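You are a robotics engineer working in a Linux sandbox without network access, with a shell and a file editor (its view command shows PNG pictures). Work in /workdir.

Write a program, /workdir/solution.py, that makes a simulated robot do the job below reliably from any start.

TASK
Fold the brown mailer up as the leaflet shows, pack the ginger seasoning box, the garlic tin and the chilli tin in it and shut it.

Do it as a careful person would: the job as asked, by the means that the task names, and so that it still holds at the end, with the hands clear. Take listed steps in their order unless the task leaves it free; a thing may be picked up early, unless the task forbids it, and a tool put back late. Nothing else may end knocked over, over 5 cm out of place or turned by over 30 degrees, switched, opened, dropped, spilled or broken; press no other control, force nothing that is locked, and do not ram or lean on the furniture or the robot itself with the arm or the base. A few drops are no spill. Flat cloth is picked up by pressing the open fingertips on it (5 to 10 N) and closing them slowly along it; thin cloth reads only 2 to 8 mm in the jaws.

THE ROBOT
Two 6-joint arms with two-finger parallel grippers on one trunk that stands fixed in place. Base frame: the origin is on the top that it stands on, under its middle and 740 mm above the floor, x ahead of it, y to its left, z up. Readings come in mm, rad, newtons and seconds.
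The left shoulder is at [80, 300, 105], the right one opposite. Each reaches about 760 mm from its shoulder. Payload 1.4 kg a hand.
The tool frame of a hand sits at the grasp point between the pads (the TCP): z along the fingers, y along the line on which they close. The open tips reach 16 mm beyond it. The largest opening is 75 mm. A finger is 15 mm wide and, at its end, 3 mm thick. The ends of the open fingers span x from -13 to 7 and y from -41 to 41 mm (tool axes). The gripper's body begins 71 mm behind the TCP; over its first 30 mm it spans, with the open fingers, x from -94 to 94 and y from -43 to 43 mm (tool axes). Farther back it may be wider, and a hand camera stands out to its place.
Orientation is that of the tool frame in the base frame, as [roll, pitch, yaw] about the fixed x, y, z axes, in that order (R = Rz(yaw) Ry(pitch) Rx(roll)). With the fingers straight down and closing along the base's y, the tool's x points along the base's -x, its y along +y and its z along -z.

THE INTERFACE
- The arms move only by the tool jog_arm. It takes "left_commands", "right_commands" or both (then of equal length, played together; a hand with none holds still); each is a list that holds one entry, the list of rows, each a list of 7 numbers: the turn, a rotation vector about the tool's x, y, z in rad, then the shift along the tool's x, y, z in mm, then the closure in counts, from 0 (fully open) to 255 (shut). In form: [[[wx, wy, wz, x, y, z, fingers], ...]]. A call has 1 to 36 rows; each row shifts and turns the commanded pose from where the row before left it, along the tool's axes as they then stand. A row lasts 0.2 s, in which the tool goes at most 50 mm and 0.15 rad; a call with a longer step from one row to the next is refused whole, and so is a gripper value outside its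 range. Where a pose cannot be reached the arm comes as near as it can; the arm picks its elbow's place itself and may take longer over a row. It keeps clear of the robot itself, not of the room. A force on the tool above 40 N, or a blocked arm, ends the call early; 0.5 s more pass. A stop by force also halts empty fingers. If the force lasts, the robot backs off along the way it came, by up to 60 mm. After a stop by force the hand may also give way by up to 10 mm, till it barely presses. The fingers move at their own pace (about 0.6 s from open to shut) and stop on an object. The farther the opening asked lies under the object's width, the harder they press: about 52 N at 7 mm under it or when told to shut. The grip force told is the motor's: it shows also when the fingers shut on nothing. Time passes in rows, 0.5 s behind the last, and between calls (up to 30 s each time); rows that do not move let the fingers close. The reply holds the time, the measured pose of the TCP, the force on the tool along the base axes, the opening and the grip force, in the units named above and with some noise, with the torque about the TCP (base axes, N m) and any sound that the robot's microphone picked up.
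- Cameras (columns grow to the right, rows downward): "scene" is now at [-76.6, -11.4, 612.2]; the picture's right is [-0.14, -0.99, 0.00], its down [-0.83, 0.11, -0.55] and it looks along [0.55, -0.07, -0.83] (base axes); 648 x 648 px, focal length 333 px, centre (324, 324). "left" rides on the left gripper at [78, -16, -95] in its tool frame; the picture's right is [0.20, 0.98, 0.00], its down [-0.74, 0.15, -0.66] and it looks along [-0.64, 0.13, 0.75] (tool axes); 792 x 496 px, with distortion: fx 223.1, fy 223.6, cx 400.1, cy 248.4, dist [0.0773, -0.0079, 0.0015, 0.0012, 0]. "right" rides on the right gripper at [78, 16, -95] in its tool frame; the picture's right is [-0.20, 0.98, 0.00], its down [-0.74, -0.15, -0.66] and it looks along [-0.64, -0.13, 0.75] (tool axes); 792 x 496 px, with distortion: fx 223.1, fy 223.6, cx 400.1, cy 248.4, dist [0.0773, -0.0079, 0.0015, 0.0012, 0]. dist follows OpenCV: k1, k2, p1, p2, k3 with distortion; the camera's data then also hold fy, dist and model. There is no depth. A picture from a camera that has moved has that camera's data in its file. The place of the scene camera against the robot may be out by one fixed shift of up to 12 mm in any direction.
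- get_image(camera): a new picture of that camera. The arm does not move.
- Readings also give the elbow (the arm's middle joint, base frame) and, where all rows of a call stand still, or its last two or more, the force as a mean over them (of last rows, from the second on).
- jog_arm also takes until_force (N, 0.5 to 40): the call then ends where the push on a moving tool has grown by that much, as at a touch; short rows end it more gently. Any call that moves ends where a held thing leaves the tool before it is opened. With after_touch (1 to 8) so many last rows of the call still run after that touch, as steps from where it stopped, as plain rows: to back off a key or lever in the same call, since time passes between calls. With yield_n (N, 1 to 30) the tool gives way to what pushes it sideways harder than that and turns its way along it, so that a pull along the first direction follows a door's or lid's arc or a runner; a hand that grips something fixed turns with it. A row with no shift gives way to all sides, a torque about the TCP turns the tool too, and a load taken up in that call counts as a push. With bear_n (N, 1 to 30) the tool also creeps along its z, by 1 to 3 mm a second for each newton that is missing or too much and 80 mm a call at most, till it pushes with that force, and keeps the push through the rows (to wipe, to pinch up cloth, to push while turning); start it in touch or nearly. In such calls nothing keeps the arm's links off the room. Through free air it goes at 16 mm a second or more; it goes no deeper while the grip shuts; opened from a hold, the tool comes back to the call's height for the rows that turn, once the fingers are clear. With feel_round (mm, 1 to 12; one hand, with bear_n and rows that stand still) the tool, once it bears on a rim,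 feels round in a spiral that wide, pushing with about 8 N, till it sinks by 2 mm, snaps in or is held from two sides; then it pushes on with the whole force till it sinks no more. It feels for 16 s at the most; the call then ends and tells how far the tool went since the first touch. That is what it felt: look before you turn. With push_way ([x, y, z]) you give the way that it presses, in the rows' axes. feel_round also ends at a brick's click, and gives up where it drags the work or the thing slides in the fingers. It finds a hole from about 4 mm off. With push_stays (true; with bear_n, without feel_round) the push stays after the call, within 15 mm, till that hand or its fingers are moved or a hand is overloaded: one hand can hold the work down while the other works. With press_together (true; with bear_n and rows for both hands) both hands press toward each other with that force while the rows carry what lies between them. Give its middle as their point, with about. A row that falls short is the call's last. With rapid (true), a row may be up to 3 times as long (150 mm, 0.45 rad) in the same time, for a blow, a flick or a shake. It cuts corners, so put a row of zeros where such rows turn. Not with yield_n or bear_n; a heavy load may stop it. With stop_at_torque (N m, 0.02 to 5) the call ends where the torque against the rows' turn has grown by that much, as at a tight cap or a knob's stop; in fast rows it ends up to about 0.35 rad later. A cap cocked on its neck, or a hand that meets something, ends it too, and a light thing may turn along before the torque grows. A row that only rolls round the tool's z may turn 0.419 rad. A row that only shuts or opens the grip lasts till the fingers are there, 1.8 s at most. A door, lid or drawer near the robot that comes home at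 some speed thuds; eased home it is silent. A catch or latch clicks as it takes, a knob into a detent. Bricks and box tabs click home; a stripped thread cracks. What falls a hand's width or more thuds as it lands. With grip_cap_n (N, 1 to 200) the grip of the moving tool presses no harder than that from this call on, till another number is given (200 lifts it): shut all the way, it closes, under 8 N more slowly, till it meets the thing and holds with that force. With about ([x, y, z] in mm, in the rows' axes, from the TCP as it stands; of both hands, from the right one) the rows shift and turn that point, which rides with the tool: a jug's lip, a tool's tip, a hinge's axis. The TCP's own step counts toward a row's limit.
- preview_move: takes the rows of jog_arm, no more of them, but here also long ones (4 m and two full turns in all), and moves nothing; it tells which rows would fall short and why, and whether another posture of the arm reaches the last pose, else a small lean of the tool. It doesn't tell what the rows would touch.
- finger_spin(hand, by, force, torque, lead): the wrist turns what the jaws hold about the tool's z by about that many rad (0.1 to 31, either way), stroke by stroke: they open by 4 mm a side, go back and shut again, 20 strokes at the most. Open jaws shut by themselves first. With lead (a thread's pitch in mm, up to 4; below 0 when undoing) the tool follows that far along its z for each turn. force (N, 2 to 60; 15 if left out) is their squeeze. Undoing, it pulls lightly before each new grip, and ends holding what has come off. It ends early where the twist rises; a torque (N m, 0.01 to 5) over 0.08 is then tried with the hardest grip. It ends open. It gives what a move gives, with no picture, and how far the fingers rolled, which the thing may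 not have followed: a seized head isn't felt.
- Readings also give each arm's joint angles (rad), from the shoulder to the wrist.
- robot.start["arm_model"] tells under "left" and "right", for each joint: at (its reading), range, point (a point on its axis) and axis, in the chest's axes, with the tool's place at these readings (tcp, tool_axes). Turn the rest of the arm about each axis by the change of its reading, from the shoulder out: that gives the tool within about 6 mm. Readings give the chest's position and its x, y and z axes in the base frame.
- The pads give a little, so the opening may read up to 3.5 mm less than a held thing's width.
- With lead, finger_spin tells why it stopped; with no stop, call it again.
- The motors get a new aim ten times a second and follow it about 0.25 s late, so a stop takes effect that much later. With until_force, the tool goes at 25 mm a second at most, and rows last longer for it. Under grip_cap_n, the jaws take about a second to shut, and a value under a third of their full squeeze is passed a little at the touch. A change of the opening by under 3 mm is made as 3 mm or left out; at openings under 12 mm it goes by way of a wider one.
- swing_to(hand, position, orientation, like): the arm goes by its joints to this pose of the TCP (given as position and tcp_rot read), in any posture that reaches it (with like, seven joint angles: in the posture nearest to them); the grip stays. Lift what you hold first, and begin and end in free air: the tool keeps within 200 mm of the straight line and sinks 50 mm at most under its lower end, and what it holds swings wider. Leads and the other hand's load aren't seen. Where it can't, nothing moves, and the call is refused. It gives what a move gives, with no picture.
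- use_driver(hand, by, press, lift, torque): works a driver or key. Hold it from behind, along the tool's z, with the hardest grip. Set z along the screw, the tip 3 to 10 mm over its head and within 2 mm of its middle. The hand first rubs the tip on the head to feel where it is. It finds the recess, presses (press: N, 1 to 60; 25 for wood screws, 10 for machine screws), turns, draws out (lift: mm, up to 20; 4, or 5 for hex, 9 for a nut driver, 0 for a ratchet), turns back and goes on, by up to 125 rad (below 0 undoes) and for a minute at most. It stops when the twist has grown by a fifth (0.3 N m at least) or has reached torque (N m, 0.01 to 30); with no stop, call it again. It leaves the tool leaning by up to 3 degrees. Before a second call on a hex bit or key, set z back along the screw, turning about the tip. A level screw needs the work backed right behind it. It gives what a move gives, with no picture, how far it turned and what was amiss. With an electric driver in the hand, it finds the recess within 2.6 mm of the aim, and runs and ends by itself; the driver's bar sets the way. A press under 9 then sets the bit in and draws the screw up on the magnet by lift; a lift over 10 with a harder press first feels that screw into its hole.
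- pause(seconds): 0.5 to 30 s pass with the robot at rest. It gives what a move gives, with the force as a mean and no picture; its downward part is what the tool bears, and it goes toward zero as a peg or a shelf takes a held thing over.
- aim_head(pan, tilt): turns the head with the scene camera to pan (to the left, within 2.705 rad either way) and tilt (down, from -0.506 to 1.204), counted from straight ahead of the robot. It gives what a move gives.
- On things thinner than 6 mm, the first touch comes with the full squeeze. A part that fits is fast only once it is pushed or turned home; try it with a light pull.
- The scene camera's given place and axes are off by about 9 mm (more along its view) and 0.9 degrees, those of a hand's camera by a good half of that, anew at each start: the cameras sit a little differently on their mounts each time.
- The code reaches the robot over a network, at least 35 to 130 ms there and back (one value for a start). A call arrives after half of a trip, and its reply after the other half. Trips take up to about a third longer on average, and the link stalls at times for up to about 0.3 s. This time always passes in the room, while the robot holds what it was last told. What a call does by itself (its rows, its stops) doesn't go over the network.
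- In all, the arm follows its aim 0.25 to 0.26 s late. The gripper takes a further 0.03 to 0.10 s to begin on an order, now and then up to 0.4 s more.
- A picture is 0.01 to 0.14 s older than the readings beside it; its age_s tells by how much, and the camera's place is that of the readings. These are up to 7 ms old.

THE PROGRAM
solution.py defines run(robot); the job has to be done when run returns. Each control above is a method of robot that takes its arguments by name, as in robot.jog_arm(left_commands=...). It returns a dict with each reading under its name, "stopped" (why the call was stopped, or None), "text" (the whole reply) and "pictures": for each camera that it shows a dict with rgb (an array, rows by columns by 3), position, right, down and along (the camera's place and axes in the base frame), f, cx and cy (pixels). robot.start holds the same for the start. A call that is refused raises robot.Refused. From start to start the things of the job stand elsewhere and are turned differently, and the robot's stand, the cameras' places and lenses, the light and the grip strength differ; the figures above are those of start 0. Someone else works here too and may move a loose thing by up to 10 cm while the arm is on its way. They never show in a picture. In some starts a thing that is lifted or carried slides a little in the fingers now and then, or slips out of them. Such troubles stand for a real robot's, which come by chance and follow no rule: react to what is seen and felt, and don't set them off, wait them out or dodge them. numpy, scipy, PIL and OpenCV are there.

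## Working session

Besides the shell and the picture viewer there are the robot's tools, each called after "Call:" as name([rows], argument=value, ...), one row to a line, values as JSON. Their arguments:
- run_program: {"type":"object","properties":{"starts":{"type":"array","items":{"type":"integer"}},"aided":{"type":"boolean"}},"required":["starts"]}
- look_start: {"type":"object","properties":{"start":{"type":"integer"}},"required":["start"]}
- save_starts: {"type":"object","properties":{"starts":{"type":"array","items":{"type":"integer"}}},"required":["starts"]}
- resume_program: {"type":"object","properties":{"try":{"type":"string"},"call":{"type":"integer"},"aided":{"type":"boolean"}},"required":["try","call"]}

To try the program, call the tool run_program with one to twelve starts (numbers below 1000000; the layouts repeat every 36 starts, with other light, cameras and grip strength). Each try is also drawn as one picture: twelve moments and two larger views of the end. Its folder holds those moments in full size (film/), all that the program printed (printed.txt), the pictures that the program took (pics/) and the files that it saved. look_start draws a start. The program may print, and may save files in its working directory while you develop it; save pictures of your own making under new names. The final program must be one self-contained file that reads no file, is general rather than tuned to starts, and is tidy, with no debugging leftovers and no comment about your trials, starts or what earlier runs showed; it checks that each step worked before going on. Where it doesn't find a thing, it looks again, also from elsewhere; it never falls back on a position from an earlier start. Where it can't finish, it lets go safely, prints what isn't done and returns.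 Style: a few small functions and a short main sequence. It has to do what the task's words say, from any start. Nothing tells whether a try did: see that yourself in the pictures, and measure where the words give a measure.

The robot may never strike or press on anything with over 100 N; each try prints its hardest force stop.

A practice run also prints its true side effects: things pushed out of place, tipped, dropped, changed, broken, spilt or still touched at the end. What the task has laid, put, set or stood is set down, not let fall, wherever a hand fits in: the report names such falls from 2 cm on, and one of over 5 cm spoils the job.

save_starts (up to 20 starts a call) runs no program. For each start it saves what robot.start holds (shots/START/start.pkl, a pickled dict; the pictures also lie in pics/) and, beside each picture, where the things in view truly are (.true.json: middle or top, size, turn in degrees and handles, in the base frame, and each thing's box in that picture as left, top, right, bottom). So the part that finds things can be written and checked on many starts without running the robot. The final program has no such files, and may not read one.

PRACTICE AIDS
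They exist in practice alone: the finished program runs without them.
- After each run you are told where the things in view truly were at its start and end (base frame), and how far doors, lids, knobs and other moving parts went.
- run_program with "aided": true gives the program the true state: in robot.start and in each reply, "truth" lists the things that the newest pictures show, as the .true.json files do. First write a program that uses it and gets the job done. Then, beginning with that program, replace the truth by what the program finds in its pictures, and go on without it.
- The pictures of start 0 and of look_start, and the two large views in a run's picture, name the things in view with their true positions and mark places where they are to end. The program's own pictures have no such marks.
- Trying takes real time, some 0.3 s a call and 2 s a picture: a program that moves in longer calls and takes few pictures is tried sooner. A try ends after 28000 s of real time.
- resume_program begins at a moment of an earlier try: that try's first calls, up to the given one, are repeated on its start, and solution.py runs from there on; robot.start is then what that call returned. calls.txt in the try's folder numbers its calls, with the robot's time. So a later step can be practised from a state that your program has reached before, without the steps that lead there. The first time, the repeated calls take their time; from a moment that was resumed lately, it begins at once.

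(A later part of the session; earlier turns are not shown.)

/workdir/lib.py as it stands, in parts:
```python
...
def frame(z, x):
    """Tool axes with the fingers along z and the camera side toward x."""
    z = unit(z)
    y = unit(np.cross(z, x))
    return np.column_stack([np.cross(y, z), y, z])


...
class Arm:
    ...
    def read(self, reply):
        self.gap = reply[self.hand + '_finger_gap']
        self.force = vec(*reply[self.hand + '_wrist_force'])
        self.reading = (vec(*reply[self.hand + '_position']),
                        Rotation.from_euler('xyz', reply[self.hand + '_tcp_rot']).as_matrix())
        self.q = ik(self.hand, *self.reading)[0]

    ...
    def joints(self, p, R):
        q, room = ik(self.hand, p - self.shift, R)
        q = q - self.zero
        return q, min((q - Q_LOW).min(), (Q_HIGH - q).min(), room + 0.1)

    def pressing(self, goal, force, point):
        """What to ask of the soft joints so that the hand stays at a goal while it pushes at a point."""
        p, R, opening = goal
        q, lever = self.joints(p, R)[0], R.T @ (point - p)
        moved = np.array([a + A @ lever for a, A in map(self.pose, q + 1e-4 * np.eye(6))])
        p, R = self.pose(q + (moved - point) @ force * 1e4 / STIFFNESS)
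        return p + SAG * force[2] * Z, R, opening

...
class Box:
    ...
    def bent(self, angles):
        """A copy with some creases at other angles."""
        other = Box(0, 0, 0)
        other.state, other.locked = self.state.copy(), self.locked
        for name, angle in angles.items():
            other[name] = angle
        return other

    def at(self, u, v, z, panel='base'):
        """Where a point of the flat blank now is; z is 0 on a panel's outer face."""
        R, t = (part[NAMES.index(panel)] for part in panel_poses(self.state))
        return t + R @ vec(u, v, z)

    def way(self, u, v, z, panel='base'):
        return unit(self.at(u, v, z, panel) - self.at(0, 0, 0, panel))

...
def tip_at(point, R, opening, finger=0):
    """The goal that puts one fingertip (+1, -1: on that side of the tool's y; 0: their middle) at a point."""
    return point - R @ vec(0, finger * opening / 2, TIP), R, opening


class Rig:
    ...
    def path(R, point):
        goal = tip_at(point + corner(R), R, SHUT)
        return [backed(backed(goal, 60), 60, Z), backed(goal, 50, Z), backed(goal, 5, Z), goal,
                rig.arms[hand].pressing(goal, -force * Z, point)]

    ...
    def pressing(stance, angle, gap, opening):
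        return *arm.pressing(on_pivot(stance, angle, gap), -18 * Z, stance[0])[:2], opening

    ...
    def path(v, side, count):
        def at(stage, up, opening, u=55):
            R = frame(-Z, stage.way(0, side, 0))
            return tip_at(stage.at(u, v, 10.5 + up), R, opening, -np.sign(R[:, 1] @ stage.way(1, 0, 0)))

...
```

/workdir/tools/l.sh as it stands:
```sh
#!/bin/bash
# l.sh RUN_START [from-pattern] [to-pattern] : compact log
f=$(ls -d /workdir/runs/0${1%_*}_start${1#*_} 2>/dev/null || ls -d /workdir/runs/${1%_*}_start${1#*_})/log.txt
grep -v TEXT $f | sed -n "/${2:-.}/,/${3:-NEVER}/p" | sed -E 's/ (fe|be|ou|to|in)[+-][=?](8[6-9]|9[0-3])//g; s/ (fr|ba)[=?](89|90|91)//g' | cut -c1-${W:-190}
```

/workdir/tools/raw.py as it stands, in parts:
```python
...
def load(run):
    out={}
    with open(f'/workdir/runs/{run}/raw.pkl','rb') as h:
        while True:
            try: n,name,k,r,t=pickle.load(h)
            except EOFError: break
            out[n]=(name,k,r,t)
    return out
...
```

```bash
cd /workdir; W=170 tools/l.sh 55_167 'MARK fold_ears_right' | head -14; grep TEXT runs/055_start167/log.txt | tail -5 | cut -c1-300; python3 - <<'E'
import sys,pickle; sys.path.insert(0,'/workdir')
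from spy import *
d,n,t=pickle.load(open('runs/055_start167/mark_raise_back_wall.pkl','rb'))
box=d['box']; arm=d['arms']['left']; print(box.state[:3], d['wall'], arm.error)
inward=box.way(0,1,0)
def fork(back, lid, opening, clear=0, v=-86, push=0, press=0):
        state = box.bent({'back': back, 'lid': lid})
        up, along = state.way(0, 0, 1, 'lid'), state.way(1, 0, 0, 'lid')
        point = state.at(-146, v, -clear, 'lid')
        R = frame(inward + along * np.interp(back, (0, 100), (0, 0.5))
                  + up * np.interp(back, (0, 105, 160), (-0.36, 0, 0.45)), along)
        return arm.pressing(tip_at(point, R, opening, -np.sign(R[:, 1] @ up)), push * up - press * Z, point)
np.set_printoptions(precision=2)
for v in (-86,-130,-160,-175,-190): print(v, arm.joints(*fork(92,0,50,25,v)[:2]))
E
```

```text
#207 t=305 MARK fold_ears_right | T(248,162,7)189 t3 fr=61 ba=84 li=-5 be-=-18 wi-=33
#215 grip_front L(158,127,128) e(-2,0,3) F(1,0,-2) g40  | T(242,159,2)191 fr=61 ba=85 li=-5 be+=-18 be-=-18 wi-=15
#216 grip_front L(159,127,122) e(-21,-3,87) F(-1,0,1) g40 STOP out of reach | T(242,159,2)191 fr=61 ba=85 li=-5 be+=-18 be-=-18 wi-=15
#216 t=314 PRINT Trouble at fold_ears right - the left hand does not get to its place | T(242,159,2)191 fr=61 ba=85 li=-5 be+=-18 be-=-18 wi-=15
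#218 withdraw L(136,148,185) e(0,-5,2) F(2,1,-2) g60  | T(242,159,2)191 fr=61 ba=85 li=-5 be+?-18 be-=-18 wi-=15
#221 free_hands L(308,298,287) e(-3,-2,-2) F(-1,0,-2) g75 R(310,-302,290) e(-1,-2,2) F(0,0,-1) g75  | T(242,159,2)191 fr=61 ba=85 li=-5 be+=-18 be-=-18 wi-=15
#222 t=320 LOOK s25 0.88 d(-2,-1,1) fr:65/61 wi-:5/15 | T(242,159,2)191 fr=61 ba=85 li=-5 be+=-18 be-=-18 wi-=15
#229 grip_front L(159,118,129) e(2,-2,1) F(0,0,1) g40  | T(242,159,2)191 fr=61 ba=85 li=-5 be+=-18 be-?-18 wi-=15
#230 grip_front L(158,118,116) e(-15,-4,80) F(1,0,2) g40 STOP out of reach | T(242,159,2)191 fr=61 ba=85 li=-5 be+=-18 be-?-18 wi-=15
#230 t=325 PRINT Trouble at fold_ears right - the left hand does not get to its place | T(242,159,2)191 fr=61 ba=85 li=-5 be+=-18 be-?-18 wi-=15
#232 withdraw L(137,137,178) e(1,-5,0) F(2,0,-2) g60  | T(242,159,2)191 fr=61 ba=85 li=-5 be+?-18 be-=-18 wi-=15
#234 withdraw R(282,-302,355) e(6,1,3) F(-1,-1,-2) g75  | T(242,159,2)191 fr=61 ba=85 li=-5 be+?-18 be-=-18 wi-=15
#237 free_hands L(311,300,287) e(0,0,-2) F(-1,-1,-1) g75 R(313,-300,291) e(2,0,2) F(1,-1,2) g75  | T(242,159,2)191 fr=61 ba=85 li=-5 be+=-18 be-=-18 wi-=15
#238 t=333 LOOK s25 0.96 d(0,-1,1) fr:63/61 wi-:7/15 | T(242,159,2)191 fr=61 ba=85 li=-5 be+=-18 be-=-18 wi-=15
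   TEXT ["left hand would fall short: row 2, 3, 4, 5, 6 (row 2: the arm would meet the robot's body; short by 26.0 mm and 0.157 rad; another posture of the arm "]
   TEXT ["left hand would fall short: row 2, 3, 4, 5, 6 (row 2: the arm would meet the robot's body; short by 25.0 mm and 0.157 rad; another posture of the arm "]
   TEXT ["left hand would fall short: row 2, 3, 4, 5 (row 2: the arm would meet the robot's body; short by 17.0 mm and 0.105 rad; another posture of the arm rea"]
   TEXT ["left hand would fall short: row 3, 4, 5 (row 3: the arm would meet the robot's body; short by 50.0 mm and 0.0 rad; another posture of the arm reaches "]
   TEXT ["left hand out of reach, approached as far as the arm can: row 1 (row 1: the arm would meet the robot's body; short by 11.0 mm and 0.0 rad)"]
[242.7  36.1 179.3] -396.0 [-0.   0.5 -0.4 -4.6  2.4 -0.5  0.   2.7  0.4 -3.7  4.5 -1.8  0.2  0.8  0.1]
-86 (array([ 0.11, -0.11,  2.29,  0.7 ,  0.41, -1.23]), np.float64(0.3779912821185303))
-130 (array([-0.06, -0.01,  2.19,  1.08,  0.39, -1.64]), np.float64(0.35174851282859))
-160 (array([-0.18,  0.07,  2.11,  1.32,  0.41, -1.91]), np.float64(0.14530271337915068))
-175 (array([-0.24,  0.12,  2.07,  1.42,  0.42, -2.04]), np.float64(0.023917114560593422))
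-190 (array([-0.29,  0.16,  2.03,  1.51,  0.45, -2.14]), np.float64(-0.08450644615722025))
```

```bash
cd /workdir; W=150 tools/l.sh 55_158 'PROVOKED' | sed -E 's/\| T.*//' | grep -v LOOK | head -48
```

```text
#452 t=713 PROVOKED ginger gi(282,90,9)0 ga(303,257,17)-89 ch(393,258,17)-89 B(303,257,4)-89 
#452 t=713 PRINT Trouble at pack ginger - provoked 
#454 withdraw L(258,90,166) e(-1,-1,1) F(-1,0,-2) g20  
#457 free_hands L(307,300,291) e(-5,-1,2) F(0,-1,-1) g75 R(309,-300,290) e(-3,0,2) F(0,0,1) g75  
#459 FIND find_packed ginger None gi(282,90,9)0 ga(303,257,17)-89 ch(393,258,17)-89 B(303,257,4)-89
#463 FIND find_goods ginger ('(272,102,8)', 180) gi(282,90,9)0 ga(303,257,17)-89 ch(393,258,17)-89 B(303,257,4)-89
#465 slide L(274,123,89) e(-2,1,0) F(0,-1,2) g0  
#466 slide L(267,102,89) e(-1,0,0) F(-2,1,-1) g0  
#467 slide L(265,104,43) e(-3,1,0) F(0,0,1) g0  
#468 slide L(269,103,42) e(1,1,-1) F(-1,1,1) g0  
#469 slide L(234,131,17) e(0,-1,1) F(2,0,0) g0  
#470 slide L(276,122,93) e(0,0,0) F(-1,1,0) g0  
#470 t=733 RESULT slide None gi(282,90,9)0 ga(303,257,17)-89 ch(393,258,17)-89 B(303,257,4)-89 
#475 FIND find_packed ginger None gi(282,90,9)0 ga(303,257,17)-89 ch(393,258,17)-89 B(303,257,4)-89
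#479 FIND find_goods ginger ('(274,103,8)', 180) gi(282,90,9)0 ga(303,257,17)-89 ch(393,258,17)-89 B(303,257,4)-89
#481 slide L(274,123,88) e(-1,1,0) F(1,0,1) g0  
#482 slide L(269,102,89) e(-1,0,1) F(-1,1,-1) g0  
#483 slide L(269,104,43) e(-1,0,0) F(0,1,0) g0  
#484 slide L(232,131,17) e(-1,-1,1) F(1,1,1) g0  
#485 slide L(274,123,93) e(-1,1,1) F(-1,1,-1) g0  
#485 t=749 RESULT slide None gi(282,90,9)0 ga(303,257,17)-89 ch(393,258,17)-89 B(303,257,4)-89 
#490 FIND find_packed ginger None gi(282,90,9)0 ga(303,257,17)-89 ch(393,258,17)-89 B(303,257,4)-89
#494 FIND find_goods ginger ('(273,103,8)', 180) gi(282,90,9)0 ga(303,257,17)-89 ch(393,258,17)-89 B(303,257,4)-89
#496 slide L(272,123,89) e(-3,1,0) F(0,1,1) g0  
#497 slide L(268,102,89) e(-1,-1,0) F(-2,0,-1) g0  
#498 slide L(267,104,43) e(-2,1,0) F(0,0,1) g0  
#499 slide L(232,131,18) e(-2,-1,1) F(2,-1,0) g0  
#500 slide L(274,122,93) e(-1,0,0) F(-2,1,-1) g0  
#500 t=765 RESULT slide None gi(282,90,9)0 ga(303,257,17)-89 ch(393,258,17)-89 B(303,257,4)-89 
#505 FIND find_packed ginger None gi(282,90,9)0 ga(303,257,17)-89 ch(393,258,17)-89 B(303,257,4)-89
#509 FIND find_goods ginger ('(274,103,8)', 180) gi(282,90,9)0 ga(303,257,17)-89 ch(393,258,17)-89 B(303,257,4)-89
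#511 slide L(273,123,89) e(-2,0,1) F(0,1,1) g0  
#512 slide L(269,102,89) e(-1,-1,0) F(0,2,-1) g0  
#513 slide L(269,104,44) e(-1,1,1) F(-1,0,1) g0  
#514 slide L(271,104,41) e(1,1,-2) F(0,-1,0) g0  
#515 slide L(233,131,17) e(-1,-1,1) F(2,0,1) g0  
#516 slide L(275,122,92) e(0,0,-1) F(-2,1,-1) g0  
#516 t=782 RESULT slide None gi(282,90,9)0 ga(303,257,17)-89 ch(393,258,17)-89 B(303,257,4)-89 
#521 FIND find_packed ginger None gi(282,90,9)0 ga(303,257,17)-89 ch(393,258,17)-89 B(303,257,4)-89
#525 FIND find_goods ginger ('(274,103,8)', 0) gi(282,90,9)0 ga(303,257,17)-89 ch(393,258,17)-89 B(303,257,4)-89
#527 slide L(273,123,89) e(-2,0,0) F(0,0,1) g0  
#528 slide L(270,103,89) e(-1,0,0) F(-1,1,-1) g0  
#529 slide L(269,104,44) e(-1,0,1) F(0,0,2) g0  
#530 slide L(234,131,18) e(0,-1,1) F(1,-1,0) g0  
#531 slide L(274,123,93) e(-1,0,0) F(-2,1,-1) g0  
#531 t=798 RESULT slide None gi(282,90,9)0 ga(303,257,17)-89 ch(393,258,17)-89 B(303,257,4)-89 
#535 t=801 PRINT Trouble at pack ginger - the ginger does not get to its place in the box 
#537 withdraw R(264,-300,342) e(4,1,0) F(0,-1,-1) g75  
```

```bash
cd /workdir; for s in 157 151 146; do echo == $s; W=150 tools/l.sh 55_$s 'MARK pack_ginger' 'MARK fold_flaps' | sed -E 's/\| T.*//; s/ B\(.*//' | grep -E "PROVOKED|PRINT|RESULT slide|STOP|FIND find_packed|slide L.*,(1[0-9]|2[0-9])\) " | head -40 | cut -c1-130; done; grep -n "GOODS = " -A8 src/*.py; grep -n "Berth\|MIDDLE\|ENDS" src/[a-e]*.py
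```

```text
== 157
#334 FIND find_packed ginger None gi(308,583,17)112 ga(225,549,17)112 ch(142,516,17)112
#369 FIND find_packed ginger ('(287,-1,0)', 181) gi(278,-2,12)1 ga(225,549,17)112 ch(142,516,17)112
#370 FIND find_packed garlic None gi(278,-2,12)1 ga(225,549,17)112 ch(142,516,17)112
#404 FIND find_packed garlic ('(282,-49,0)', 181) gi(278,-1,12)2 ga(281,-50,12)-35 ch(142,516,17)112
#405 FIND find_packed chilli None gi(278,-1,12)2 ga(281,-50,12)-35 ch(142,516,17)112
#432 t=666 PROVOKED chilli gi(281,-1,12)0 ga(283,-50,12)-37 ch(286,120,9)-50
#432 t=666 PRINT Trouble at pack chilli - provoked 
#439 FIND find_packed chilli None gi(281,-1,12)0 ga(283,-50,12)-37 ch(286,120,9)-50
#451 slide L(241,180,18) e(1,-1,2) F(1,-1,0) g0  
#452 t=691 RESULT slide None gi(281,-1,12)0 ga(283,-50,12)-37 ch(284,123,9)-52
#457 FIND find_packed chilli None gi(281,-1,12)0 ga(283,-50,12)-37 ch(284,123,9)-52
#469 slide L(239,179,18) e(-1,-2,1) F(0,-2,1) g0  
#470 t=714 RESULT slide None gi(281,-1,12)0 ga(283,-50,12)-37 ch(284,123,9)-52
#475 FIND find_packed chilli None gi(281,-1,12)0 ga(283,-50,12)-37 ch(284,123,9)-52
#486 slide L(238,181,19) e(-1,1,2) F(0,-1,0) g0  
#487 t=735 RESULT slide None gi(281,-1,12)0 ga(283,-50,12)-37 ch(282,123,9)-52
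#492 FIND find_packed chilli None gi(281,-1,12)0 ga(283,-50,12)-37 ch(282,123,9)-52
#503 slide L(240,181,18) e(1,0,2) F(0,-2,1) g0  
#504 t=756 RESULT slide None gi(281,-1,12)0 ga(283,-50,12)-37 ch(280,126,9)-54
#509 FIND find_packed chilli None gi(281,-1,12)0 ga(283,-50,12)-37 ch(280,126,9)-54
#520 slide L(239,183,17) e(0,2,1) F(1,-1,0) g0  
#521 t=778 RESULT slide None gi(281,-1,12)0 ga(283,-50,12)-37 ch(280,126,9)-54
#525 t=780 PRINT Trouble at pack chilli - the chilli does not get to its place in the box 
#532 FIND find_packed chilli None gi(281,-1,12)0 ga(283,-50,12)-37 ch(280,126,9)-54
#543 slide L(240,181,17) e(0,0,0) F(1,-1,1) g0  
#544 t=803 RESULT slide None gi(281,-1,12)0 ga(283,-50,12)-37 ch(280,126,9)-54
#549 FIND find_packed chilli None gi(281,-1,12)0 ga(283,-50,12)-37 ch(280,126,9)-54
#561 slide L(240,179,18) e(1,-2,1) F(1,-1,1) g0  
#562 t=825 RESULT slide None gi(281,-1,12)0 ga(283,-50,12)-37 ch(272,138,9)-58
#567 FIND find_packed chilli None gi(281,-1,12)0 ga(283,-50,12)-37 ch(272,138,9)-58
#579 slide L(240,180,18) e(1,0,1) F(1,-2,0) g0  
#580 t=847 RESULT slide None gi(281,-1,12)0 ga(283,-50,12)-37 ch(272,138,9)-58
#585 FIND find_packed chilli None gi(281,-1,12)0 ga(283,-50,12)-37 ch(272,138,9)-58
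#596 slide L(239,180,18) e(0,0,1) F(0,-2,2) g0  
#597 t=868 RESULT slide None gi(281,-1,12)0 ga(283,-50,12)-37 ch(254,173,9)-67
#602 FIND find_packed chilli None gi(281,-1,12)0 ga(283,-50,12)-37 ch(254,173,9)-67
#639 t=912 PRINT Trouble at pack chilli - the chilli does not get to its place in the box 
#646 FIND find_packed chilli ('(283,50,0)', 178) gi(283,-2,12)-1 ga(284,-50,12)-38 ch(283,47,12)-125
#647 FIND find_packed garlic ('(286,-49,0)', 178) gi(283,-2,12)-1 ga(284,-50,12)-38 ch(283,47,12)-125
== 151
#361 FIND find_packed ginger None gi(335,596,17)103 ga(248,576,17)103 ch(160,555,17)103
#396 FIND find_packed ginger ('(288,9,0)', 180) gi(279,9,12)1 ga(248,576,17)103 ch(160,555,17)103
#397 FIND find_packed garlic None gi(279,9,12)1 ga(248,576,17)103 ch(160,555,17)103
#419 t=666 PRINT Trouble at pack garlic - the garlic is not in the hand 
#426 FIND find_packed garlic None gi(279,9,12)1 ga(333,390,9)41 ch(160,555,17)103
#462 FIND find_packed garlic ('(284,-36,0)', 181) gi(279,10,12)1 ga(281,-39,12)-67 ch(160,555,17)103
#463 FIND find_packed chilli None gi(279,10,12)1 ga(281,-39,12)-67 ch(160,555,17)103
#498 FIND find_packed chilli ('(283,64,0)', 180) gi(279,12,12)1 ga(281,-37,12)-67 ch(281,64,12)-55
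#504 slide L(280,66,19) e(-4,9,4) F(-2,4,13) g0  
#505 t=769 RESULT slide None gi(279,12,12)1 ga(281,-37,12)-67 ch(281,64,12)-55
#510 FIND find_packed chilli ('(282,64,0)', 180) gi(279,12,12)1 ga(281,-37,12)-67 ch(281,64,12)-55
#517 slide L(280,66,20) e(-3,8,4) F(-2,3,9) g0  
#518 t=786 RESULT slide None gi(279,12,12)1 ga(281,-37,12)-67 ch(281,63,12)-55
#523 FIND find_packed chilli ('(283,65,0)', 180) gi(279,12,12)1 ga(281,-37,12)-67 ch(281,63,12)-55
#529 slide L(279,66,20) e(-4,10,4) F(-1,4,12) g0  
#530 t=802 RESULT slide None gi(279,12,12)1 ga(281,-37,12)-67 ch(281,63,12)-55
#535 FIND find_packed chilli ('(283,65,0)', 180) gi(279,12,12)1 ga(281,-37,12)-67 ch(281,63,12)-55
#541 slide L(278,66,19) e(-4,10,4) F(-2,3,13) g0  
#542 t=818 RESULT slide None gi(279,12,12)1 ga(281,-37,12)-67 ch(281,63,12)-55
#546 t=821 PRINT Trouble at pack chilli - the chilli does not get to its place in the box 
#551 FIND find_packed chilli ('(283,63,0)', 180) gi(279,12,12)1 ga(281,-37,12)-67 ch(281,63,12)-55
#557 slide L(281,68,20) e(-2,10,4) F(0,3,13) g0  
#558 t=840 RESULT slide None gi(279,12,12)1 ga(281,-37,12)-67 ch(281,63,12)-55
#563 FIND find_packed chilli ('(283,64,0)', 180) gi(279,12,12)1 ga(281,-37,12)-67 ch(281,63,12)-55
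#570 slide L(281,67,20) e(-3,9,4) F(-1,5,8) g0  
#571 t=857 RESULT slide None gi(279,12,12)1 ga(281,-38,12)-67 ch(281,62,12)-55
#576 FIND find_packed chilli ('(283,64,0)', 180) gi(279,12,12)1 ga(281,-38,12)-67 ch(281,62,12)-55
#582 slide L(281,67,19) e(-3,10,4) F(-2,3,12) g0  
#583 t=873 RESULT slide None gi(279,12,12)1 ga(281,-38,12)-67 ch(281,62,12)-55
#588 FIND find_packed chilli ('(283,63,0)', 180) gi(279,12,12)1 ga(281,-38,12)-67 ch(281,62,12)-55
#593 slide L(279,69,19) e(-4,11,3) F(-2,4,16) g0  
#594 t=889 RESULT slide None gi(279,12,12)1 ga(281,-38,12)-67 ch(282,62,12)-55
#599 FIND find_packed chilli ('(282,62,0)', 180) gi(279,12,12)1 ga(281,-38,12)-67 ch(282,62,12)-55
#600 FIND find_packed garlic ('(283,-36,0)', 180) gi(279,12,12)1 ga(281,-38,12)-67 ch(282,62,12)-55
== 146
#354 FIND find_packed ginger None gi(297,602,17)100 ga(208,587,17)100 ch(120,571,17)100
#377 t=618 PROVOKED ginger gi(274,55,12)2 ga(208,587,17)100 ch(120,571,17)100
#377 t=618 PRINT Trouble at pack ginger - provoked 
#384 FIND find_packed ginger ('(285,53,0)', 180) gi(274,55,12)2 ga(208,587,17)100 ch(120,571,17)100
#390 slide L(278,25,18) e(4,17,3) F(0,5,10) g0  
#391 t=638 RESULT slide None gi(277,18,12)2 ga(208,587,17)100 ch(120,571,17)100
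#396 FIND find_packed ginger ('(288,16,0)', 180) gi(277,18,12)2 ga(208,587,17)100 ch(120,571,17)100
#403 slide L(279,-16,19) e(0,13,4) F(0,6,9) g0  
#404 t=658 RESULT slide None gi(279,-21,12)3 ga(208,587,17)100 ch(120,571,17)100
#409 FIND find_packed ginger ('(291,-22,0)', 181) gi(279,-21,12)3 ga(208,587,17)100 ch(120,571,17)100
#417 slide L(285,-49,20) e(2,17,5) F(0,6,7) g0  
#418 t=678 RESULT slide None gi(283,-52,12)3 ga(208,587,17)100 ch(120,571,17)100
#423 FIND find_packed ginger ('(295,-53,0)', 181) gi(283,-52,12)3 ga(208,587,17)100 ch(120,571,17)100
#429 slide L(289,-82,20) e(2,15,6) F(-1,6,9) g0  
#430 t=697 RESULT slide None gi(286,-89,12)3 ga(208,587,17)100 ch(120,571,17)100
#435 FIND find_packed ginger ('(298,-91,0)', 182) gi(286,-89,12)3 ga(208,587,17)100 ch(120,571,17)100
#442 slide L(292,-118,20) e(1,17,7) F(-1,6,8) g0  
#442 t=712 PRINT Trouble at pack ginger - the left arm cannot reach [ 289. -140.   93.] 
#453 FIND find_packed ginger ('(322,-63,0)', 173) gi(307,-61,12)-5 ga(208,587,17)100 ch(120,571,17)100
#454 FIND find_packed garlic None gi(307,-61,12)-5 ga(208,587,17)100 ch(120,571,17)100
#470 pick L(180,562,4) e(-24,-21,-11) F(4,-10,29) g74 STOP stopped in row 2 (left hand): the force on the tool passed i 
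#470 t=733 PRINT Trouble at pack garlic - the left hand does not get to its place 
#479 FIND find_packed garlic None gi(307,-61,12)-5 ga(208,587,17)100 ch(115,572,17)100
#515 FIND find_packed garlic ('(313,-112,0)', 174) gi(309,-62,12)-4 ga(308,-111,12)-61 ch(115,572,17)100
#516 FIND find_packed chilli None gi(309,-62,12)-4 ga(308,-111,12)-61 ch(115,572,17)100
#553 FIND find_packed chilli ('(326,-13,0)', 172) gi(312,-61,12)-5 ga(310,-110,12)-62 ch(322,-13,12)-75
#554 FIND find_packed garlic ('(313,-109,0)', 172) gi(312,-61,12)-5 ga(310,-110,12)-62 ch(322,-13,12)-75
src/c_box.py:8:GOODS = {'ginger': Goods(48, 85, (72, 190), 0.2),
src/c_box.py-9-         'garlic': Goods(50, 50, (53.5, 82), 0.65),
src/c_box.py-10-         'chilli': Goods(50, 50, (-10, 31), 0.6)}
src/c_box.py-11-# A place along the box for one of the goods, with the lean and the camera's side of the hand that sets it there.
src/c_box.py-12-Berth = namedtuple('Berth', 'v lean side')
src/c_box.py-13-MIDDLE, ENDS = Berth(0, 22, 0), [Berth(50, 22, -90), Berth(-50, 15, -90)]
src/c_box.py-14-
src/c_box.py-15-
src/c_box.py-16-def mirrored(half):
src/c_box.py:12:Berth = namedtuple('Berth', 'v lean side')
src/c_box.py:13:MIDDLE, ENDS = Berth(0, 22, 0), [Berth(50, 22, -90), Berth(-50, 15, -90)]
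```

```bash
cd /workdir; cat > /tmp/putstat.py <<'E'
import re,glob,sys,numpy as np
for f in sorted(glob.glob('/workdir/runs/05[345]_start*/log.txt')):
    L=open(f).read().split('\n'); out=[]; order=0
    for i,l in enumerate(L):
        if 'RESULT put' in l:
            m=re.search(r'T\((-?\d+),(-?\d+),-?\d+\)(\d+)',l); bx,by,yaw=map(float,m.groups())
            a=np.radians(yaw); U=np.array([np.cos(a),np.sin(a)]); V=np.array([-np.sin(a),np.cos(a)])
            s=''
            for n,x,y,z in re.findall(r'(gi|ga|ch)\((-?\d+),(-?\d+),(-?\d+)\)',l):
                d=np.array([float(x)-bx,float(y)-by])
                if abs(d@V)<95 and abs(d@U)<60: s+=f'{n}({d@U:.0f},{d@V:.0f}) '
            lk=[x for x in L[:i] if 'LOOK' in x][-1]
            out.append(s.strip()+' '+re.search(r'd\(.*?\)',lk)[0])
    print(f.split('/')[-2][:3],f.split('start')[1][:3],' | '.join(o.split(' ',k)[-1] if k<2 else o for k,o in enumerate(out[:3])))
E
python3 /tmp/putstat.py; sed -n '/^def find_packed/,/^def looks_shut/p' src/d_view.py; sed -n '/^def colour_mask\|^def patches\|^def goods_pixels\|^def find_goods/,/^$/p' src/d_view.py; grep -n "^def \|^class " src/d_view.py src/c_box.py
```

```text
053 108 
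053 111 gi(1,-2) d(3,1,-1) | ga(-1,44) d(3,1,-1) | gi(1,-3) ga(-2,46) ch(0,-52) d(2,1,0)
053 112 gi(-2,-1) d(3,-1,0) | ga(-1,49) d(3,-1,0)
053 115 gi(-1,-2) d(2,1,0) | ga(-1,45) d(2,1,0) | gi(-2,-5) ga(-1,45) ch(0,-56) d(1,1,0)
053 122 gi(-2,1) d(1,0,0) | ga(1,55) d(1,0,0) | gi(-2,2) ga(1,55) ch(-3,-46) d(1,-1,-1)
053 124 gi(-3,0) d(-1,0,0) | ga(1,51) d(-1,0,0) | gi(-3,0) ga(1,51) ch(0,-50) d(-1,0,0)
053 127 gi(-1,-5) d(3,1,-1) | ga(-2,43) d(3,1,-1) | gi(-1,-6) ga(-2,43) ch(-4,-55) d(3,1,0)
053 131 gi(-3,-4) d(4,0,0) | ga(-0,46) d(4,1,0) | gi(-4,-3) ga(-1,46) ch(-2,-52) d(4,0,0)
053 135 gi(0,0) d(-1,1,0) | ga(-2,48) d(-1,2,0) | gi(-1,-1) ga(-2,48) ch(-2,-54) d(-1,1,0)
053 139 gi(-1,0) d(2,-2,0) | ga(-0,49) d(2,-2,0) | gi(-1,0) ga(1,49) ch(1,-53) d(2,-2,0)
053 141 gi(-1,-0) d(2,0,0) | ga(-3,50) d(2,0,0) | gi(0,0) ga(-2,50) ch(-1,-51) d(2,-1,0)
053 142 
054 108 gi(-0,-1) d(-1,2,1) | ga(-2,49) d(-1,2,1) | gi(-0,-1) ga(-2,49) ch(1,-52) d(-1,1,1)
054 112 gi(-3,-2) d(1,-2,1) | ga(-1,47) d(2,-2,1) | gi(-3,-1) ga(-1,48) ch(0,-49) d(2,-2,1)
054 131 gi(-2,-4) d(2,1,0) | ga(-3,44) d(3,0,0) | gi(-2,-5) ga(-3,44) ch(-0,-54) d(2,0,0)
054 139 gi(-1,0) d(1,-3,0) | ga(-2,48) d(1,-3,0) | gi(-1,-3) ga(-2,48) ch(2,-64) d(2,-3,0)
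054 142 gi(3,1) d(0,-1,0) | ga(1,49) d(0,-1,-1) | gi(2,-2) ga(1,49) ch(-1,-51) d(0,-1,0)
054 144 gi(-3,1) d(-1,-1,0) | ga(-1,51) d(-1,-1,0) | gi(-2,1) ga(-0,51) ch(2,-48) d(-1,-1,1)
054 146 
054 147 gi(-4,-1) d(0,-1,0) | ga(-2,51) d(0,-1,0)
054 149 gi(-0,-2) d(1,1,0) | ga(3,-3) ch(-1,48) d(1,0,0)
054 151 gi(-1,-3) d(2,1,0)
054 153 gi(3,-1) d(2,-2,0)
054 154 
055 108 gi(-1,-1) d(-3,1,-1) | ga(1,47) d(-3,1,0) | gi(-2,-3) ga(1,48) ch(3,-53) d(-2,1,0)
055 146 gi(6,-1) ga(1,48) d(3,-1,1) | ga(1,48) ch(3,-50) d(3,-1,1)
055 151 gi(1,-5) d(1,0,0) | ga(-0,43) d(1,0,0) | gi(1,-6) ga(-0,43) ch(-2,-58) d(1,0,0)
055 156 gi(-2,-2) d(2,-2,0)
055 157 gi(1,-3) d(0,0,0) | ga(-0,45) d(1,0,0) | gi(1,-3) ga(-1,45) ch(2,-52) d(1,0,0)
055 158 
055 160 gi(0,1) d(-3,0,0) | ga(2,50) d(-3,0,0) | gi(0,0) ga(2,50) ch(0,-51) d(-2,0,0)
055 161 gi(-3,0) d(-1,1,0) | ga(3,48) d(-1,1,0) | gi(-3,-1) ga(3,48) ch(1,-51) d(-1,1,0)
055 162 gi(-2,0) d(-1,1,0) | ga(2,50) d(-1,1,0) | gi(-2,-1) ga(2,50) ch(0,-51) d(-1,1,0)
055 164 gi(-2,0) d(3,-1,0) | ga(-0,44) d(3,-1,0) | gi(-3,-4) ga(-0,45) ch(0,-53) d(2,-1,0)
055 165 gi(-4,-1) d(2,-1,0) | ga(-0,52) d(2,-1,0) | gi(-5,-0) ga(0,52) ch(-2,-49) d(3,-1,0)
055 167 
def find_packed(view, box, name):
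    """Where one of the goods shows between the box's walls, and the heading of the box; or None."""
    goods, step = GOODS[name], 2.0
    points, colours, seen = table_map(view, 18, step, box.middle[:2, None] + (-120, 120))
    mask = tinted(colours, goods.tones + vec(-1.5, 0), goods.saturation) & seen & box.holds(points)
    for patch in map(cv2.moments, patches(mask, 5)):
        if patch['m00'] * step ** 2 > 0.35 * goods.width * goods.length:
            return points[0, 0] * (1, 1, 0) + step * vec(patch['m01'], patch['m10'], 0) / patch['m00'], box.state[2]
    return None


def find_board(view, near):
    """The middle of the white board near a point and the heading of its length, by its edges; or None."""
    points, colours, seen = table_map(view, BOARD_TOP, 3.0, near[:2, None] + (-300, 300))
    plain = cv2.erode(np.float32(seen & (np.ptp(colours, axis=-1) < 0.4 * colours.max(-1))), np.ones((5, 5)))
    slopes = np.float32(np.gradient(cv2.GaussianBlur(np.log(colours.min(-1) + 10), (0, 0), 1)))
    slopes *= plain / (np.hypot(*slopes) + 0.03)
    found = []
    for degrees in range(0, 180, 2):
        corners = cv2.convexHull(np.int32(((BOARD_CORNERS @ turn(Z, degrees).T)[:, 1::-1] / 3 + 55) * 16))
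        shape = cv2.fillConvexPoly(np.zeros((111, 111), np.uint8), corners, 255, cv2.LINE_AA, 4)
        rim = np.float32(np.gradient(shape / 255))
        score = sum(cv2.filter2D(a, -1, b, borderType=cv2.BORDER_CONSTANT) for a, b in zip(slopes, rim))
        score *= (np.linalg.norm(points - near, axis=-1) < 130) / np.hypot(*rim).sum()
        found.append((score.max(), score.argmax(), degrees))
    score, index, degrees = max(found)
    return Board(points.reshape(-1, 3)[index], degrees) if score > 0.38 else None
def patches(mask, gap):
    """The outlines of the patches in a mask, with gaps of a few cells closed."""
    closed = cv2.morphologyEx(np.uint8(mask), cv2.MORPH_CLOSE, np.ones((gap, gap)))
    return cv2.findContours(closed, cv2.RETR_EXTERNAL, cv2.CHAIN_APPROX_NONE)[0]

def find_goods(view, name, floor=BOARD_TOP):
    """Where one of the goods stands on a floor of some height, and the heading of its length; or None."""
    goods, step = GOODS[name], 2.0
    points, colours, seen = table_map(view, floor + 12, step, ((-80, 470), (-400, 760)))
    border, found = cv2.dilate(np.uint8(~seen), np.ones((3, 3))), []
    for least in (0.17, 0.25, 0.35, 0.5):
        for contour in patches(tinted(colours, goods.tones, least) & seen, 7):
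            hull = cv2.convexHull(contour)[:, 0]
            if len(hull) > 3 and border[hull[:, 1], hull[:, 0]].mean() < 0.1:
                middle, sides, angle = cv2.minAreaRect(np.float32(points[hull[:, 1], hull[:, 0], :2]))
                fill = cv2.contourArea(contour) * step ** 2 / max(sides[0] * sides[1], 1)
                misfit = abs(vec(*sorted(sides)) - 3 - (goods.width, goods.length)).max() + 25 * max(0.8 - fill, 0)
                found.append((misfit, *middle, angle + 90 * (sides[1] > sides[0])))
    if found and min(found)[0] < 14:
        _, x, y, angle = min(found)
        return vec(x, y, floor), angle
    return None

src/d_view.py:10:class View:
src/d_view.py:58:def outline(view, state, chosen=slice(None)):
src/d_view.py:83:def edge_strength(view, pixel, normal, on_card, reach):
src/d_view.py:92:def match_edges(view, state, reach):
src/d_view.py:103:def fit(views, state, spread, camera_spreads, reaches):
src/d_view.py:136:def search_place(view, state, shift, swivel):
src/d_view.py:151:def locate_camera(view, state):
src/d_view.py:162:def edge_score(views, state):
src/d_view.py:168:def measure(views, box, doubts, shift=25):
src/d_view.py:187:def looks_shut(views, box):
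src/d_view.py:198:def table_map(view, height, step=5.0, area=((-200, 620), (-700, 760))):
src/d_view.py:207:def warmth(colours):
src/d_view.py:211:def best_placing(evidence, points, shape, headings):
src/d_view.py:223:def fit_blank(view, state):
src/d_view.py:228:def find_blank(view):
src/d_view.py:241:def find_table_edge(view):
src/d_view.py:250:def find_table_end(view):
src/d_view.py:259:def tinted(colours, tones, least):
src/d_view.py:266:def patches(mask, gap):
src/d_view.py:272:def find_goods(view, name, floor=BOARD_TOP):
src/d_view.py:291:def find_packed(view, box, name):
src/d_view.py:302:def find_board(view, near):
src/c_box.py:16:def mirrored(half):
src/c_box.py:20:def make_panels():
src/c_box.py:55:def panel_map():
src/c_box.py:63:def edge_points():
src/c_box.py:91:class Box:
src/c_box.py:144:class Board(namedtuple('Board', 'middle length')):
src/c_box.py:162:def panel_poses(state):
src/c_box.py:172:def card_along(poses, origin, points, skip):
```

```bash
cd /workdir; W=160 tools/l.sh 55_146 '#454' '#479' | sed -E 's/\| T.*//'; grep TEXT runs/055_start146/log.txt | tail -8 | cut -c1-220; W=160 tools/l.sh 55_146 'MARK shut' 'MARK tidy' | grep -v "hold_front\|grip_front\|release_front" | cut -c1-160 | tail -32
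```

```text
#454 FIND find_packed garlic None gi(307,-61,12)-5 ga(208,587,17)100 ch(120,571,17)100 B(208,587,4)100
#458 FIND find_goods garlic ('(207,586,8)', 90) gi(307,-61,12)-5 ga(208,587,17)100 ch(120,571,17)100 B(208,587,4)100
#461 pick L(188,568,41) e(-17,-14,-44) F(0,1,0) g75  
#462 FIND find_goods garlic ('(206,587,8)', 49) gi(307,-61,12)-5 ga(208,587,17)100 ch(120,571,17)100 B(208,587,4)100
#465 pick L(187,570,40) e(-17,-13,-46) F(-1,-1,1) g75  
#466 pick L(181,561,2) e(-22,-22,-40) F(0,-7,32) g74  
#467 FIND find_goods garlic None gi(307,-61,12)-5 ga(208,587,17)100 ch(116,571,16)100 B(208,587,4)100
#470 pick L(180,562,4) e(-24,-21,-11) F(4,-10,29) g74 STOP stopped in row 2 (left hand): the force on the tool passed i 
#470 t=733 PRINT Trouble at pack garlic - the left hand does not get to its place 
#472 withdraw L(173,550,72) e(1,1,-1) F(0,-1,-1) g75  
#474 withdraw R(266,-302,339) e(4,-2,0) F(0,0,-2) g75  
#477 free_hands L(312,298,289) e(1,-1,1) F(0,0,-2) g75 R(312,-300,287) e(1,-1,-1) F(1,0,2) g75  
#478 t=740 LOOK s25 0.88 d(3,-2,1) fr:90/90 
#479 FIND find_packed garlic None gi(307,-61,12)-5 ga(208,587,17)100 ch(115,572,17)100 B(208,587,4)100
   TEXT ['heard: click, click']
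   TEXT ['heard: click, click']
   TEXT ['the left forearm leant on something, up to 10 N']
   TEXT ['the left wrist leant on something, up to 8 N']
#625 hold_rim R(268,-69,58) e(-2,9,12) F(0,-1,11) g0  | T(266,30,2)181 tu=64 wi+=92 wi-=93
#626 t=952 LOOK s25 0.84 d(2,0,0)  | T(266,30,2)181 tu=64 wi+=92 wi-=93
#629 press_lid L(344,33,196) e(-3,2,-6) F(-2,2,-3) g0  | T(266,30,2)181 tu=64 wi+=92 wi-=93
#631 press_lid L(240,30,92) e(4,-1,3) F(2,0,2) g0  | T(266,30,2)181 li=72 tu=64 wi+=92 wi-=93
#632 press_lid L(279,29,195) e(3,-1,1) F(-2,1,-1) g0  | T(266,30,2)181 li=43 tu=64 wi+=92 wi-=93
#637 t=972 LOOK s25 0.87 d(2,-1,0) li:44/43 | T(266,30,2)181 li=43 tu=64 wi+=92 wi-=93
#640 tuck_in L(238,29,185) e(1,0,2) F(-2,1,-1) g65  | T(266,30,2)181 li=43 tu=64 wi+=92 wi-=93
#641 tuck_in L(237,27,139) e(0,-1,1) F(1,-1,1) g65  | T(266,30,2)181 li=43 tu=64 wi+=92 wi-=93
#645 tuck_in L(196,32,63) e(8,-7,4) F(2,0,5) g71  | T(248,34,2)182 li=91 tu=88 wi+=92 wi-=92
#646 tuck_in L(202,26,142) e(3,-2,-1) F(-1,1,-2) g71  | T(248,34,2)182 li=91 tu=88 wi+=92 wi-=92
#650 shut R(270,-65,70) e(0,0,1) F(1,0,-1) g0  | T(248,34,2)182 li=91 tu=88 wi+=92 wi-=92
#651 shut R(277,-109,186) e(6,2,-2) F(0,0,0) g0  | T(248,34,2)182 li=91 tu?88 wi+=92 wi-=92
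#657 FIND looks_shut  False gi(242,35,12)5 ga(248,-15,12)-52 ch(243,84,12)-65 B(208,587,4)100
#660 t=1017 LOOK s25 0.79 d(1,-1,0) li:84/91 tu:116/88 | T(248,34,2)182 li=91 tu=88 wi+=92 wi-=92
#660 t=1017 PRINT Trouble at shut - the lid does not stay shut | T(248,34,2)182 li=91 tu=88 wi+=92 wi-=92
#663 free_hands L(309,300,290) e(-2,0,1) F(0,-1,-1) g75 R(309,-301,288) e(-2,-1,-1) F(0,1,-1) g74  | T(248,34,2)182 li=91 tu=88 wi+=92 wi-=92
#664 t=1022 LOOK s25 0.86 d(1,0,1) fr:89/89 tu:116/88 | T(248,34,2)182 li=91 tu=88 wi+=92 wi-=92
#667 hold_rim R(253,-104,166) e(-2,-4,-4) F(0,0,1) g0  | T(248,34,2)182 li=91 tu=88 wi+=92 wi-=92
#668 hold_rim R(250,-63,69) e(-4,-3,-2) F(0,0,1) g0  | T(248,34,2)182 li=91 tu=88 wi+=92 wi-=92
#669 hold_rim R(252,-60,69) e(-1,-1,-2) F(2,0,0) g0  | T(248,34,2)182 li=91 tu=88 wi+=92 wi-=92
#670 hold_rim R(253,-61,69) e(0,-1,-2) F(1,0,1) g0  | T(248,34,2)182 li=91 tu=88 wi+=92 wi-=92
#671 hold_rim R(254,-60,69) e(0,-1,-2) F(0,1,-1) g0  | T(248,34,2)182 li=91 tu=88 wi+=92 wi-=92
#672 hold_rim R(253,-63,60) e(-2,10,14) F(-2,-2,12) g0  | T(248,34,2)182 li=91 tu=88 wi+=92 wi-=92
#673 t=1034 LOOK s25 0.89 d(2,-1,1) tu:116/88 | T(248,34,2)182 li=91 tu=88 wi+=92 wi-=92
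#676 tuck_in L(209,33,97) e(-3,1,-2) F(0,1,1) g50  | T(248,34,2)182 li=91 tu=88 wi+=92 wi-=92
#677 tuck_in L(215,42,83) e(2,9,27) F(-7,3,19) g49  | T(255,34,2)180 li=92 tu=88 wi+=92 wi-=92
#682 tuck_in L(166,39,61) e(-5,1,1) F(0,1,12) g70  | T(255,35,2)180 li=91 tu=88 wi+=92 wi-=92
#683 tuck_in L(180,29,140) e(-1,-1,-1) F(-1,1,-1) g70  | T(255,35,2)180 li=91 tu=88 wi+=92 wi-=92
#687 shut R(255,-60,70) e(1,-1,1) F(0,0,-1) g0  | T(255,34,2)180 li=91 tu=88 wi+=92 wi-=92
#688 shut R(263,-104,187) e(7,2,-1) F(-1,0,0) g0  | T(255,34,2)180 li=91 tu=88 wi+=92 wi-=92
#694 FIND looks_shut  True gi(242,35,12)5 ga(248,-15,12)-52 ch(243,84,12)-65 B(208,587,4)100
#694 t=1086 MARK tidy | T(255,34,2)180 li=91 tu=88 wi+=92 wi-=92
```

```bash
cd /workdir; W=170 tools/l.sh 55_158 'MARK fold_ears_right' '#275' | cut -c1-170;  W=140 tools/l.sh 55_160 'MARK tidy' | sed -E 's/\| T(\([^)]*\)).*/ \1/; s/gi\(.*B\(/B(/' | head -50
```

```text
#228 t=334 MARK fold_ears_right | T(293,-74,2)185 fr?61 ba?96 li?-2 be+=-12 be-?-12 wi-=-7
#231 grip_front L(192,-29,123) e(-3,1,-2) F(0,-1,2) g40  | T(293,-74,2)185 fr=61 ba=87 li=-2 be+?-12 be-=-12 wi-=-7
#232 grip_front L(212,-27,34) e(-2,2,-1) F(0,1,0) g40  | T(293,-74,2)185 fr=61 ba=87 li=-2 be+?-12 be-=-12 wi-=-7
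#233 grip_front L(213,-28,35) e(-1,0,-1) F(-1,0,2) g2  | T(291,-76,2)184 fr=61 ba=86 li=-2 be+?-12 be-=-12 wi-=-7
#234 hold_front L(202,-19,36) e(-1,-2,0) F(0,0,-1) g2  | T(278,-71,2)180 fr=61 ba=84 li=-2 be+?-12 be-=-12 wi-=-7
#235 hold_front L(213,-17,36) e(9,-18,13) F(-1,4,12) g2  | T(278,-72,2)180 fr=76 ba=84 li=-2 be+?-12 be-=-12 wi-=-7
#236 t=348 LOOK s25 0.68 d(1,1,0)  | T(278,-72,2)180 fr=76 ba=84 li=-2 be+?-12 be-=-12 wi-=-7
#237 t=348 LOOK s120 0.69 d(1,1,0)  | T(278,-72,2)180 fr=76 ba=84 li=-2 be+?-12 be-=-12 wi-=-7
#238 t=348 LOOK s120 0.68 d(1,1,0)  | T(278,-72,2)180 fr=76 ba=84 li=-2 be+?-12 be-=-12 wi-=-7
#239 t=348 LOOK s25 0.64 d(1,0,0) fr:66/76 ba:83/84 li:-0/-2 | T(278,-72,2)180 fr=76 ba=84 li=-2 be+?-12 be-=-12 wi-=-7
#242 fold_front_ear R(172,-219,85) e(-13,-15,-7) F(0,1,2) g0  | T(278,-72,2)180 fr=76 ba=84 li?-2 be+?-12 be-=-12 wi-?-7
#244 fold_front_ear R(206,-164,14) e(-17,-26,-18) F(0,-2,0) g27  | T(278,-72,2)180 fr=76 ba=84 li?-2 fe+=172 be+=-12 be-=-12 wi-?-7
#245 fold_front_ear R(226,-186,99) e(-9,-8,-17) F(-2,0,-1) g61  | T(278,-72,2)180 fr=76 ba=84 li?-2 fe+=101 be+=-12 be-=-12 wi-?-7
#248 stand_by R(238,-340,153) e(-2,1,-1) F(-1,0,-1) g0 STOP out of reach | T(278,-72,2)180 fr=76 ba=84 li=-2 fe+=101 be+?-12 be-=-12 wi-=-7
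#248 t=369 PRINT Trouble at fold_ears right - an arm has met something on its way | T(278,-72,2)180 fr=76 ba=84 li=-2 fe+=101 be+?-12 be-=-12 wi-=-7
#250 withdraw L(196,23,88) e(-7,12,-11) F(0,0,-1) g22  | T(282,-69,2)177 fr=53 ba=83 li=-2 fe+?101 be+?-12 be-=-12 wi-=-7
#253 free_hands L(315,299,293) e(5,-2,4) F(0,0,-2) g75 R(310,-302,289) e(-1,-2,0) F(0,0,-1) g75  | T(282,-69,2)177 fr?53 ba?83 li=-2 fe+=101 be+=-12 be-?-12 wi-=-7
#254 t=376 LOOK s25 0.79 d(1,0,0) fr:52/53 fe+:-1/101 | T(282,-69,2)177 fr?53 ba?83 li=-2 fe+=101 be+=-12 be-?-12 wi-=-7
#257 grip_front L(173,3,105) e(-8,13,-13) F(0,0,0) g40  | T(282,-69,2)177 fr=53 ba=83 li=-2 fe+=101 be+?-12 be-=-12 wi-=-7
#258 grip_front L(192,9,16) e(-13,21,-15) F(-1,0,1) g40  | T(297,-80,2)170 fr=48 ba=80 li=-3 fe+=101 be+?-12 be-=-12 wi-=-7
#259 grip_front L(198,4,17) e(-7,16,-13) F(-1,2,0) g40  | T(297,-80,2)170 fr=48 ba=80 li=-3 fe+=101 be+?-12 be-=-12 wi-=-7
#260 grip_front L(201,5,19) e(-5,16,-12) F(0,-2,-1) g40  | T(297,-80,2)170 fr=49 ba=80 li=-3 fe+=101 be+?-12 be-=-12 wi-=-7
#261 grip_front L(200,4,19) e(-5,16,-12) F(0,2,1) g40  | T(297,-80,2)170 fr=49 ba=80 li=-3 fe+=101 be+?-12 be-=-12 wi-=-7
#262 grip_front L(201,4,19) e(-5,16,-12) F(-1,1,-1) g0  | T(297,-80,2)170 fr=49 ba=80 li=-3 fe+=101 be+?-12 be-=-12 wi-=-7
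#262 t=387 PRINT Trouble at fold_ears right - the left hand has missed the front wall | T(297,-80,2)170 fr=49 ba=80 li=-3 fe+=101 be+?-12 be-=-12 wi-=-7
#264 withdraw L(180,27,84) e(2,-4,4) F(0,0,-3) g20  | T(297,-80,2)170 fr=49 ba=80 li=-3 fe+=101 be+?-12 be-=-12 wi-=-7
#266 withdraw R(266,-300,342) e(5,1,2) F(0,-1,-1) g75  | T(297,-80,2)170 fr=49 ba=80 li=-3 fe+=101 be+?-12 be-=-12 wi-=-7
#269 free_hands L(312,298,293) e(0,-2,4) F(1,-1,0) g75 R(313,-299,290) e(2,1,2) F(0,0,0) g75  | T(297,-80,2)170 fr?49 ba=80 li=-3 fe+=101 be+=-12 be-?-12 wi-=-7
#270 t=396 LOOK s25 0.76 d(1,0,0) fr:48/49 fe+:-1/101 | T(297,-80,2)170 fr?49 ba=80 li=-3 fe+=101 be+=-12 be-?-12 wi-=-7
#273 grip_front L(200,-10,116) e(0,0,1) F(0,0,1) g40  | T(297,-80,2)170 fr=49 ba=80 li=-3 fe+=101 be+?-12 be-=-12 wi-=-7
#274 grip_front L(228,-16,32) e(2,-2,1) F(-1,0,2) g40  | T(297,-80,2)170 fr=49 ba=80 li=-3 fe+=101 be+?-12 be-=-12 wi-=-7
#275 grip_front L(226,-15,30) e(0,-1,-1) F(0,-1,1) g40  | T(297,-80,2)170 fr=49 ba=80 li=-3 fe+=101 be+?-12 be-=-12 wi-=-7
#598 t=913 MARK tidy  (260,33,2)
#600 push_right L(261,161,79) e(1,1,-1) F(0,0,1) g75   (260,33,2)
#601 push_right L(263,113,82) e(3,-2,2) F(1,0,-1) g75   (260,33,2)
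#603 tidy L(312,301,292) e(1,1,3) F(0,1,-1) g75   (260,33,2)
#604 FIND find_board  ('(274,260,8)', 0) B(278,257,4)91
#605 FIND find_goods ginger None B(278,257,4)91
#605 FIND find_goods garlic None B(278,257,4)91
#605 FIND find_goods chilli None B(278,257,4)91
#608 drag_board L(276,260,79) e(2,0,1) F(0,1,1) g75   (260,33,2)
#609 drag_board L(276,260,14) e(1,0,1) F(0,0,2) g75   (260,33,2)
#610 drag_board L(276,262,5) e(-5,1,7) F(2,-4,26) g74   (260,33,2)
#611 drag_board L(185,167,5) e(35,-2,5) F(10,0,25) g75   (260,33,2)
#612 drag_board L(155,166,5) e(49,-4,5) F(14,0,33) g75 STOP out of reach  (260,33,2)
#613 drag_board L(155,166,5) e(15,-2,0) F(12,1,34) g75 STOP out of reach  (260,33,2)
#616 drag_board L(161,159,9) e(1,-6,-70) F(0,-2,18) g75 STOP stopped in row 3 (left hand): the force on the tool passed i  (260,33,2)
#617 drag_board L(156,166,79) e(1,0,1) F(0,0,0) g75   (260,33,2)
#619 drag_board L(311,302,290) e(0,2,1) F(0,0,-2) g75   (260,33,2)
#620 FIND find_board  ('(158,160,8)', 0) B(163,157,4)90
#621 FIND find_goods ginger None B(163,157,4)90
#621 FIND find_goods garlic None B(163,157,4)90
#621 FIND find_goods chilli None B(163,157,4)90
#624 drag_board L(157,162,79) e(-1,2,1) F(0,1,0) g75   (260,33,2)
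#625 drag_board L(158,160,14) e(0,0,1) F(0,0,2) g75   (260,33,2)
#626 drag_board L(157,163,5) e(-8,2,5) F(2,-1,25) g75   (260,33,2)
#627 drag_board L(156,165,5) e(8,-4,6) F(6,-4,29) g74   (260,33,2)
#628 drag_board L(153,166,5) e(20,-6,6) F(9,-4,35) g74   (260,33,2)
#631 drag_board L(158,162,9) e(36,-11,9) F(-1,-2,18) g75 STOP stopped in row 3 (left hand): the force on the tool passed i  (260,33,2)
#632 drag_board L(158,163,77) e(0,1,-1) F(0,0,0) g75   (260,33,2)
#634 drag_board L(313,304,291) e(2,4,2) F(0,0,-2) g75   (260,33,2)
#635 FIND find_board  ('(161,159,8)', 0) B(163,157,4)90
#636 FIND find_goods ginger None B(163,157,4)90
#636 FIND find_goods garlic None B(163,157,4)90
#636 FIND find_goods chilli None B(163,157,4)90
#639 drag_board L(159,158,79) e(-2,-1,1) F(1,1,1) g75   (260,33,2)
#640 drag_board L(159,159,13) e(-2,-1,0) F(0,-1,1) g75   (260,33,2)
#641 drag_board L(159,162,4) e(-8,1,5) F(2,-3,26) g75   (260,33,2)
#642 drag_board L(157,163,5) e(9,-6,6) F(5,-4,29) g74   (260,33,2)
#645 drag_board L(160,160,9) e(27,-12,10) F(1,-1,18) g75 STOP stopped in row 4 (left hand): the force on the tool passed i  (260,33,2)
#646 drag_board L(158,162,11) e(16,-6,2) F(6,-1,10) g75   (260,33,2)
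#647 drag_board L(158,162,79) e(0,0,1) F(0,0,-1) g75   (260,33,2)
#649 drag_board L(311,304,289) e(-1,3,0) F(-1,0,-2) g75   (260,33,2)
#650 FIND find_board  ('(158,159,8)', 0) B(163,157,4)90
#651 FIND find_goods ginger None B(163,157,4)90
#651 FIND find_goods garlic None B(163,157,4)90
#651 FIND find_goods chilli None B(163,157,4)90
#654 drag_board L(157,160,79) e(0,1,1) F(0,0,0) g75   (260,33,2)
#655 drag_board L(157,158,13) e(-1,-1,0) F(-1,0,1) g75   (260,33,2)
#656 drag_board L(156,162,4) e(-8,1,5) F(2,-2,26) g75   (260,33,2)
#657 drag_board L(155,163,5) e(7,-6,6) F(5,-4,29) g74   (260,33,2)
#660 drag_board L(158,160,9) e(23,-13,9) F(1,-2,19) g75 STOP stopped in row 3 (left hand): the force on the tool passed i  (260,33,2)
```

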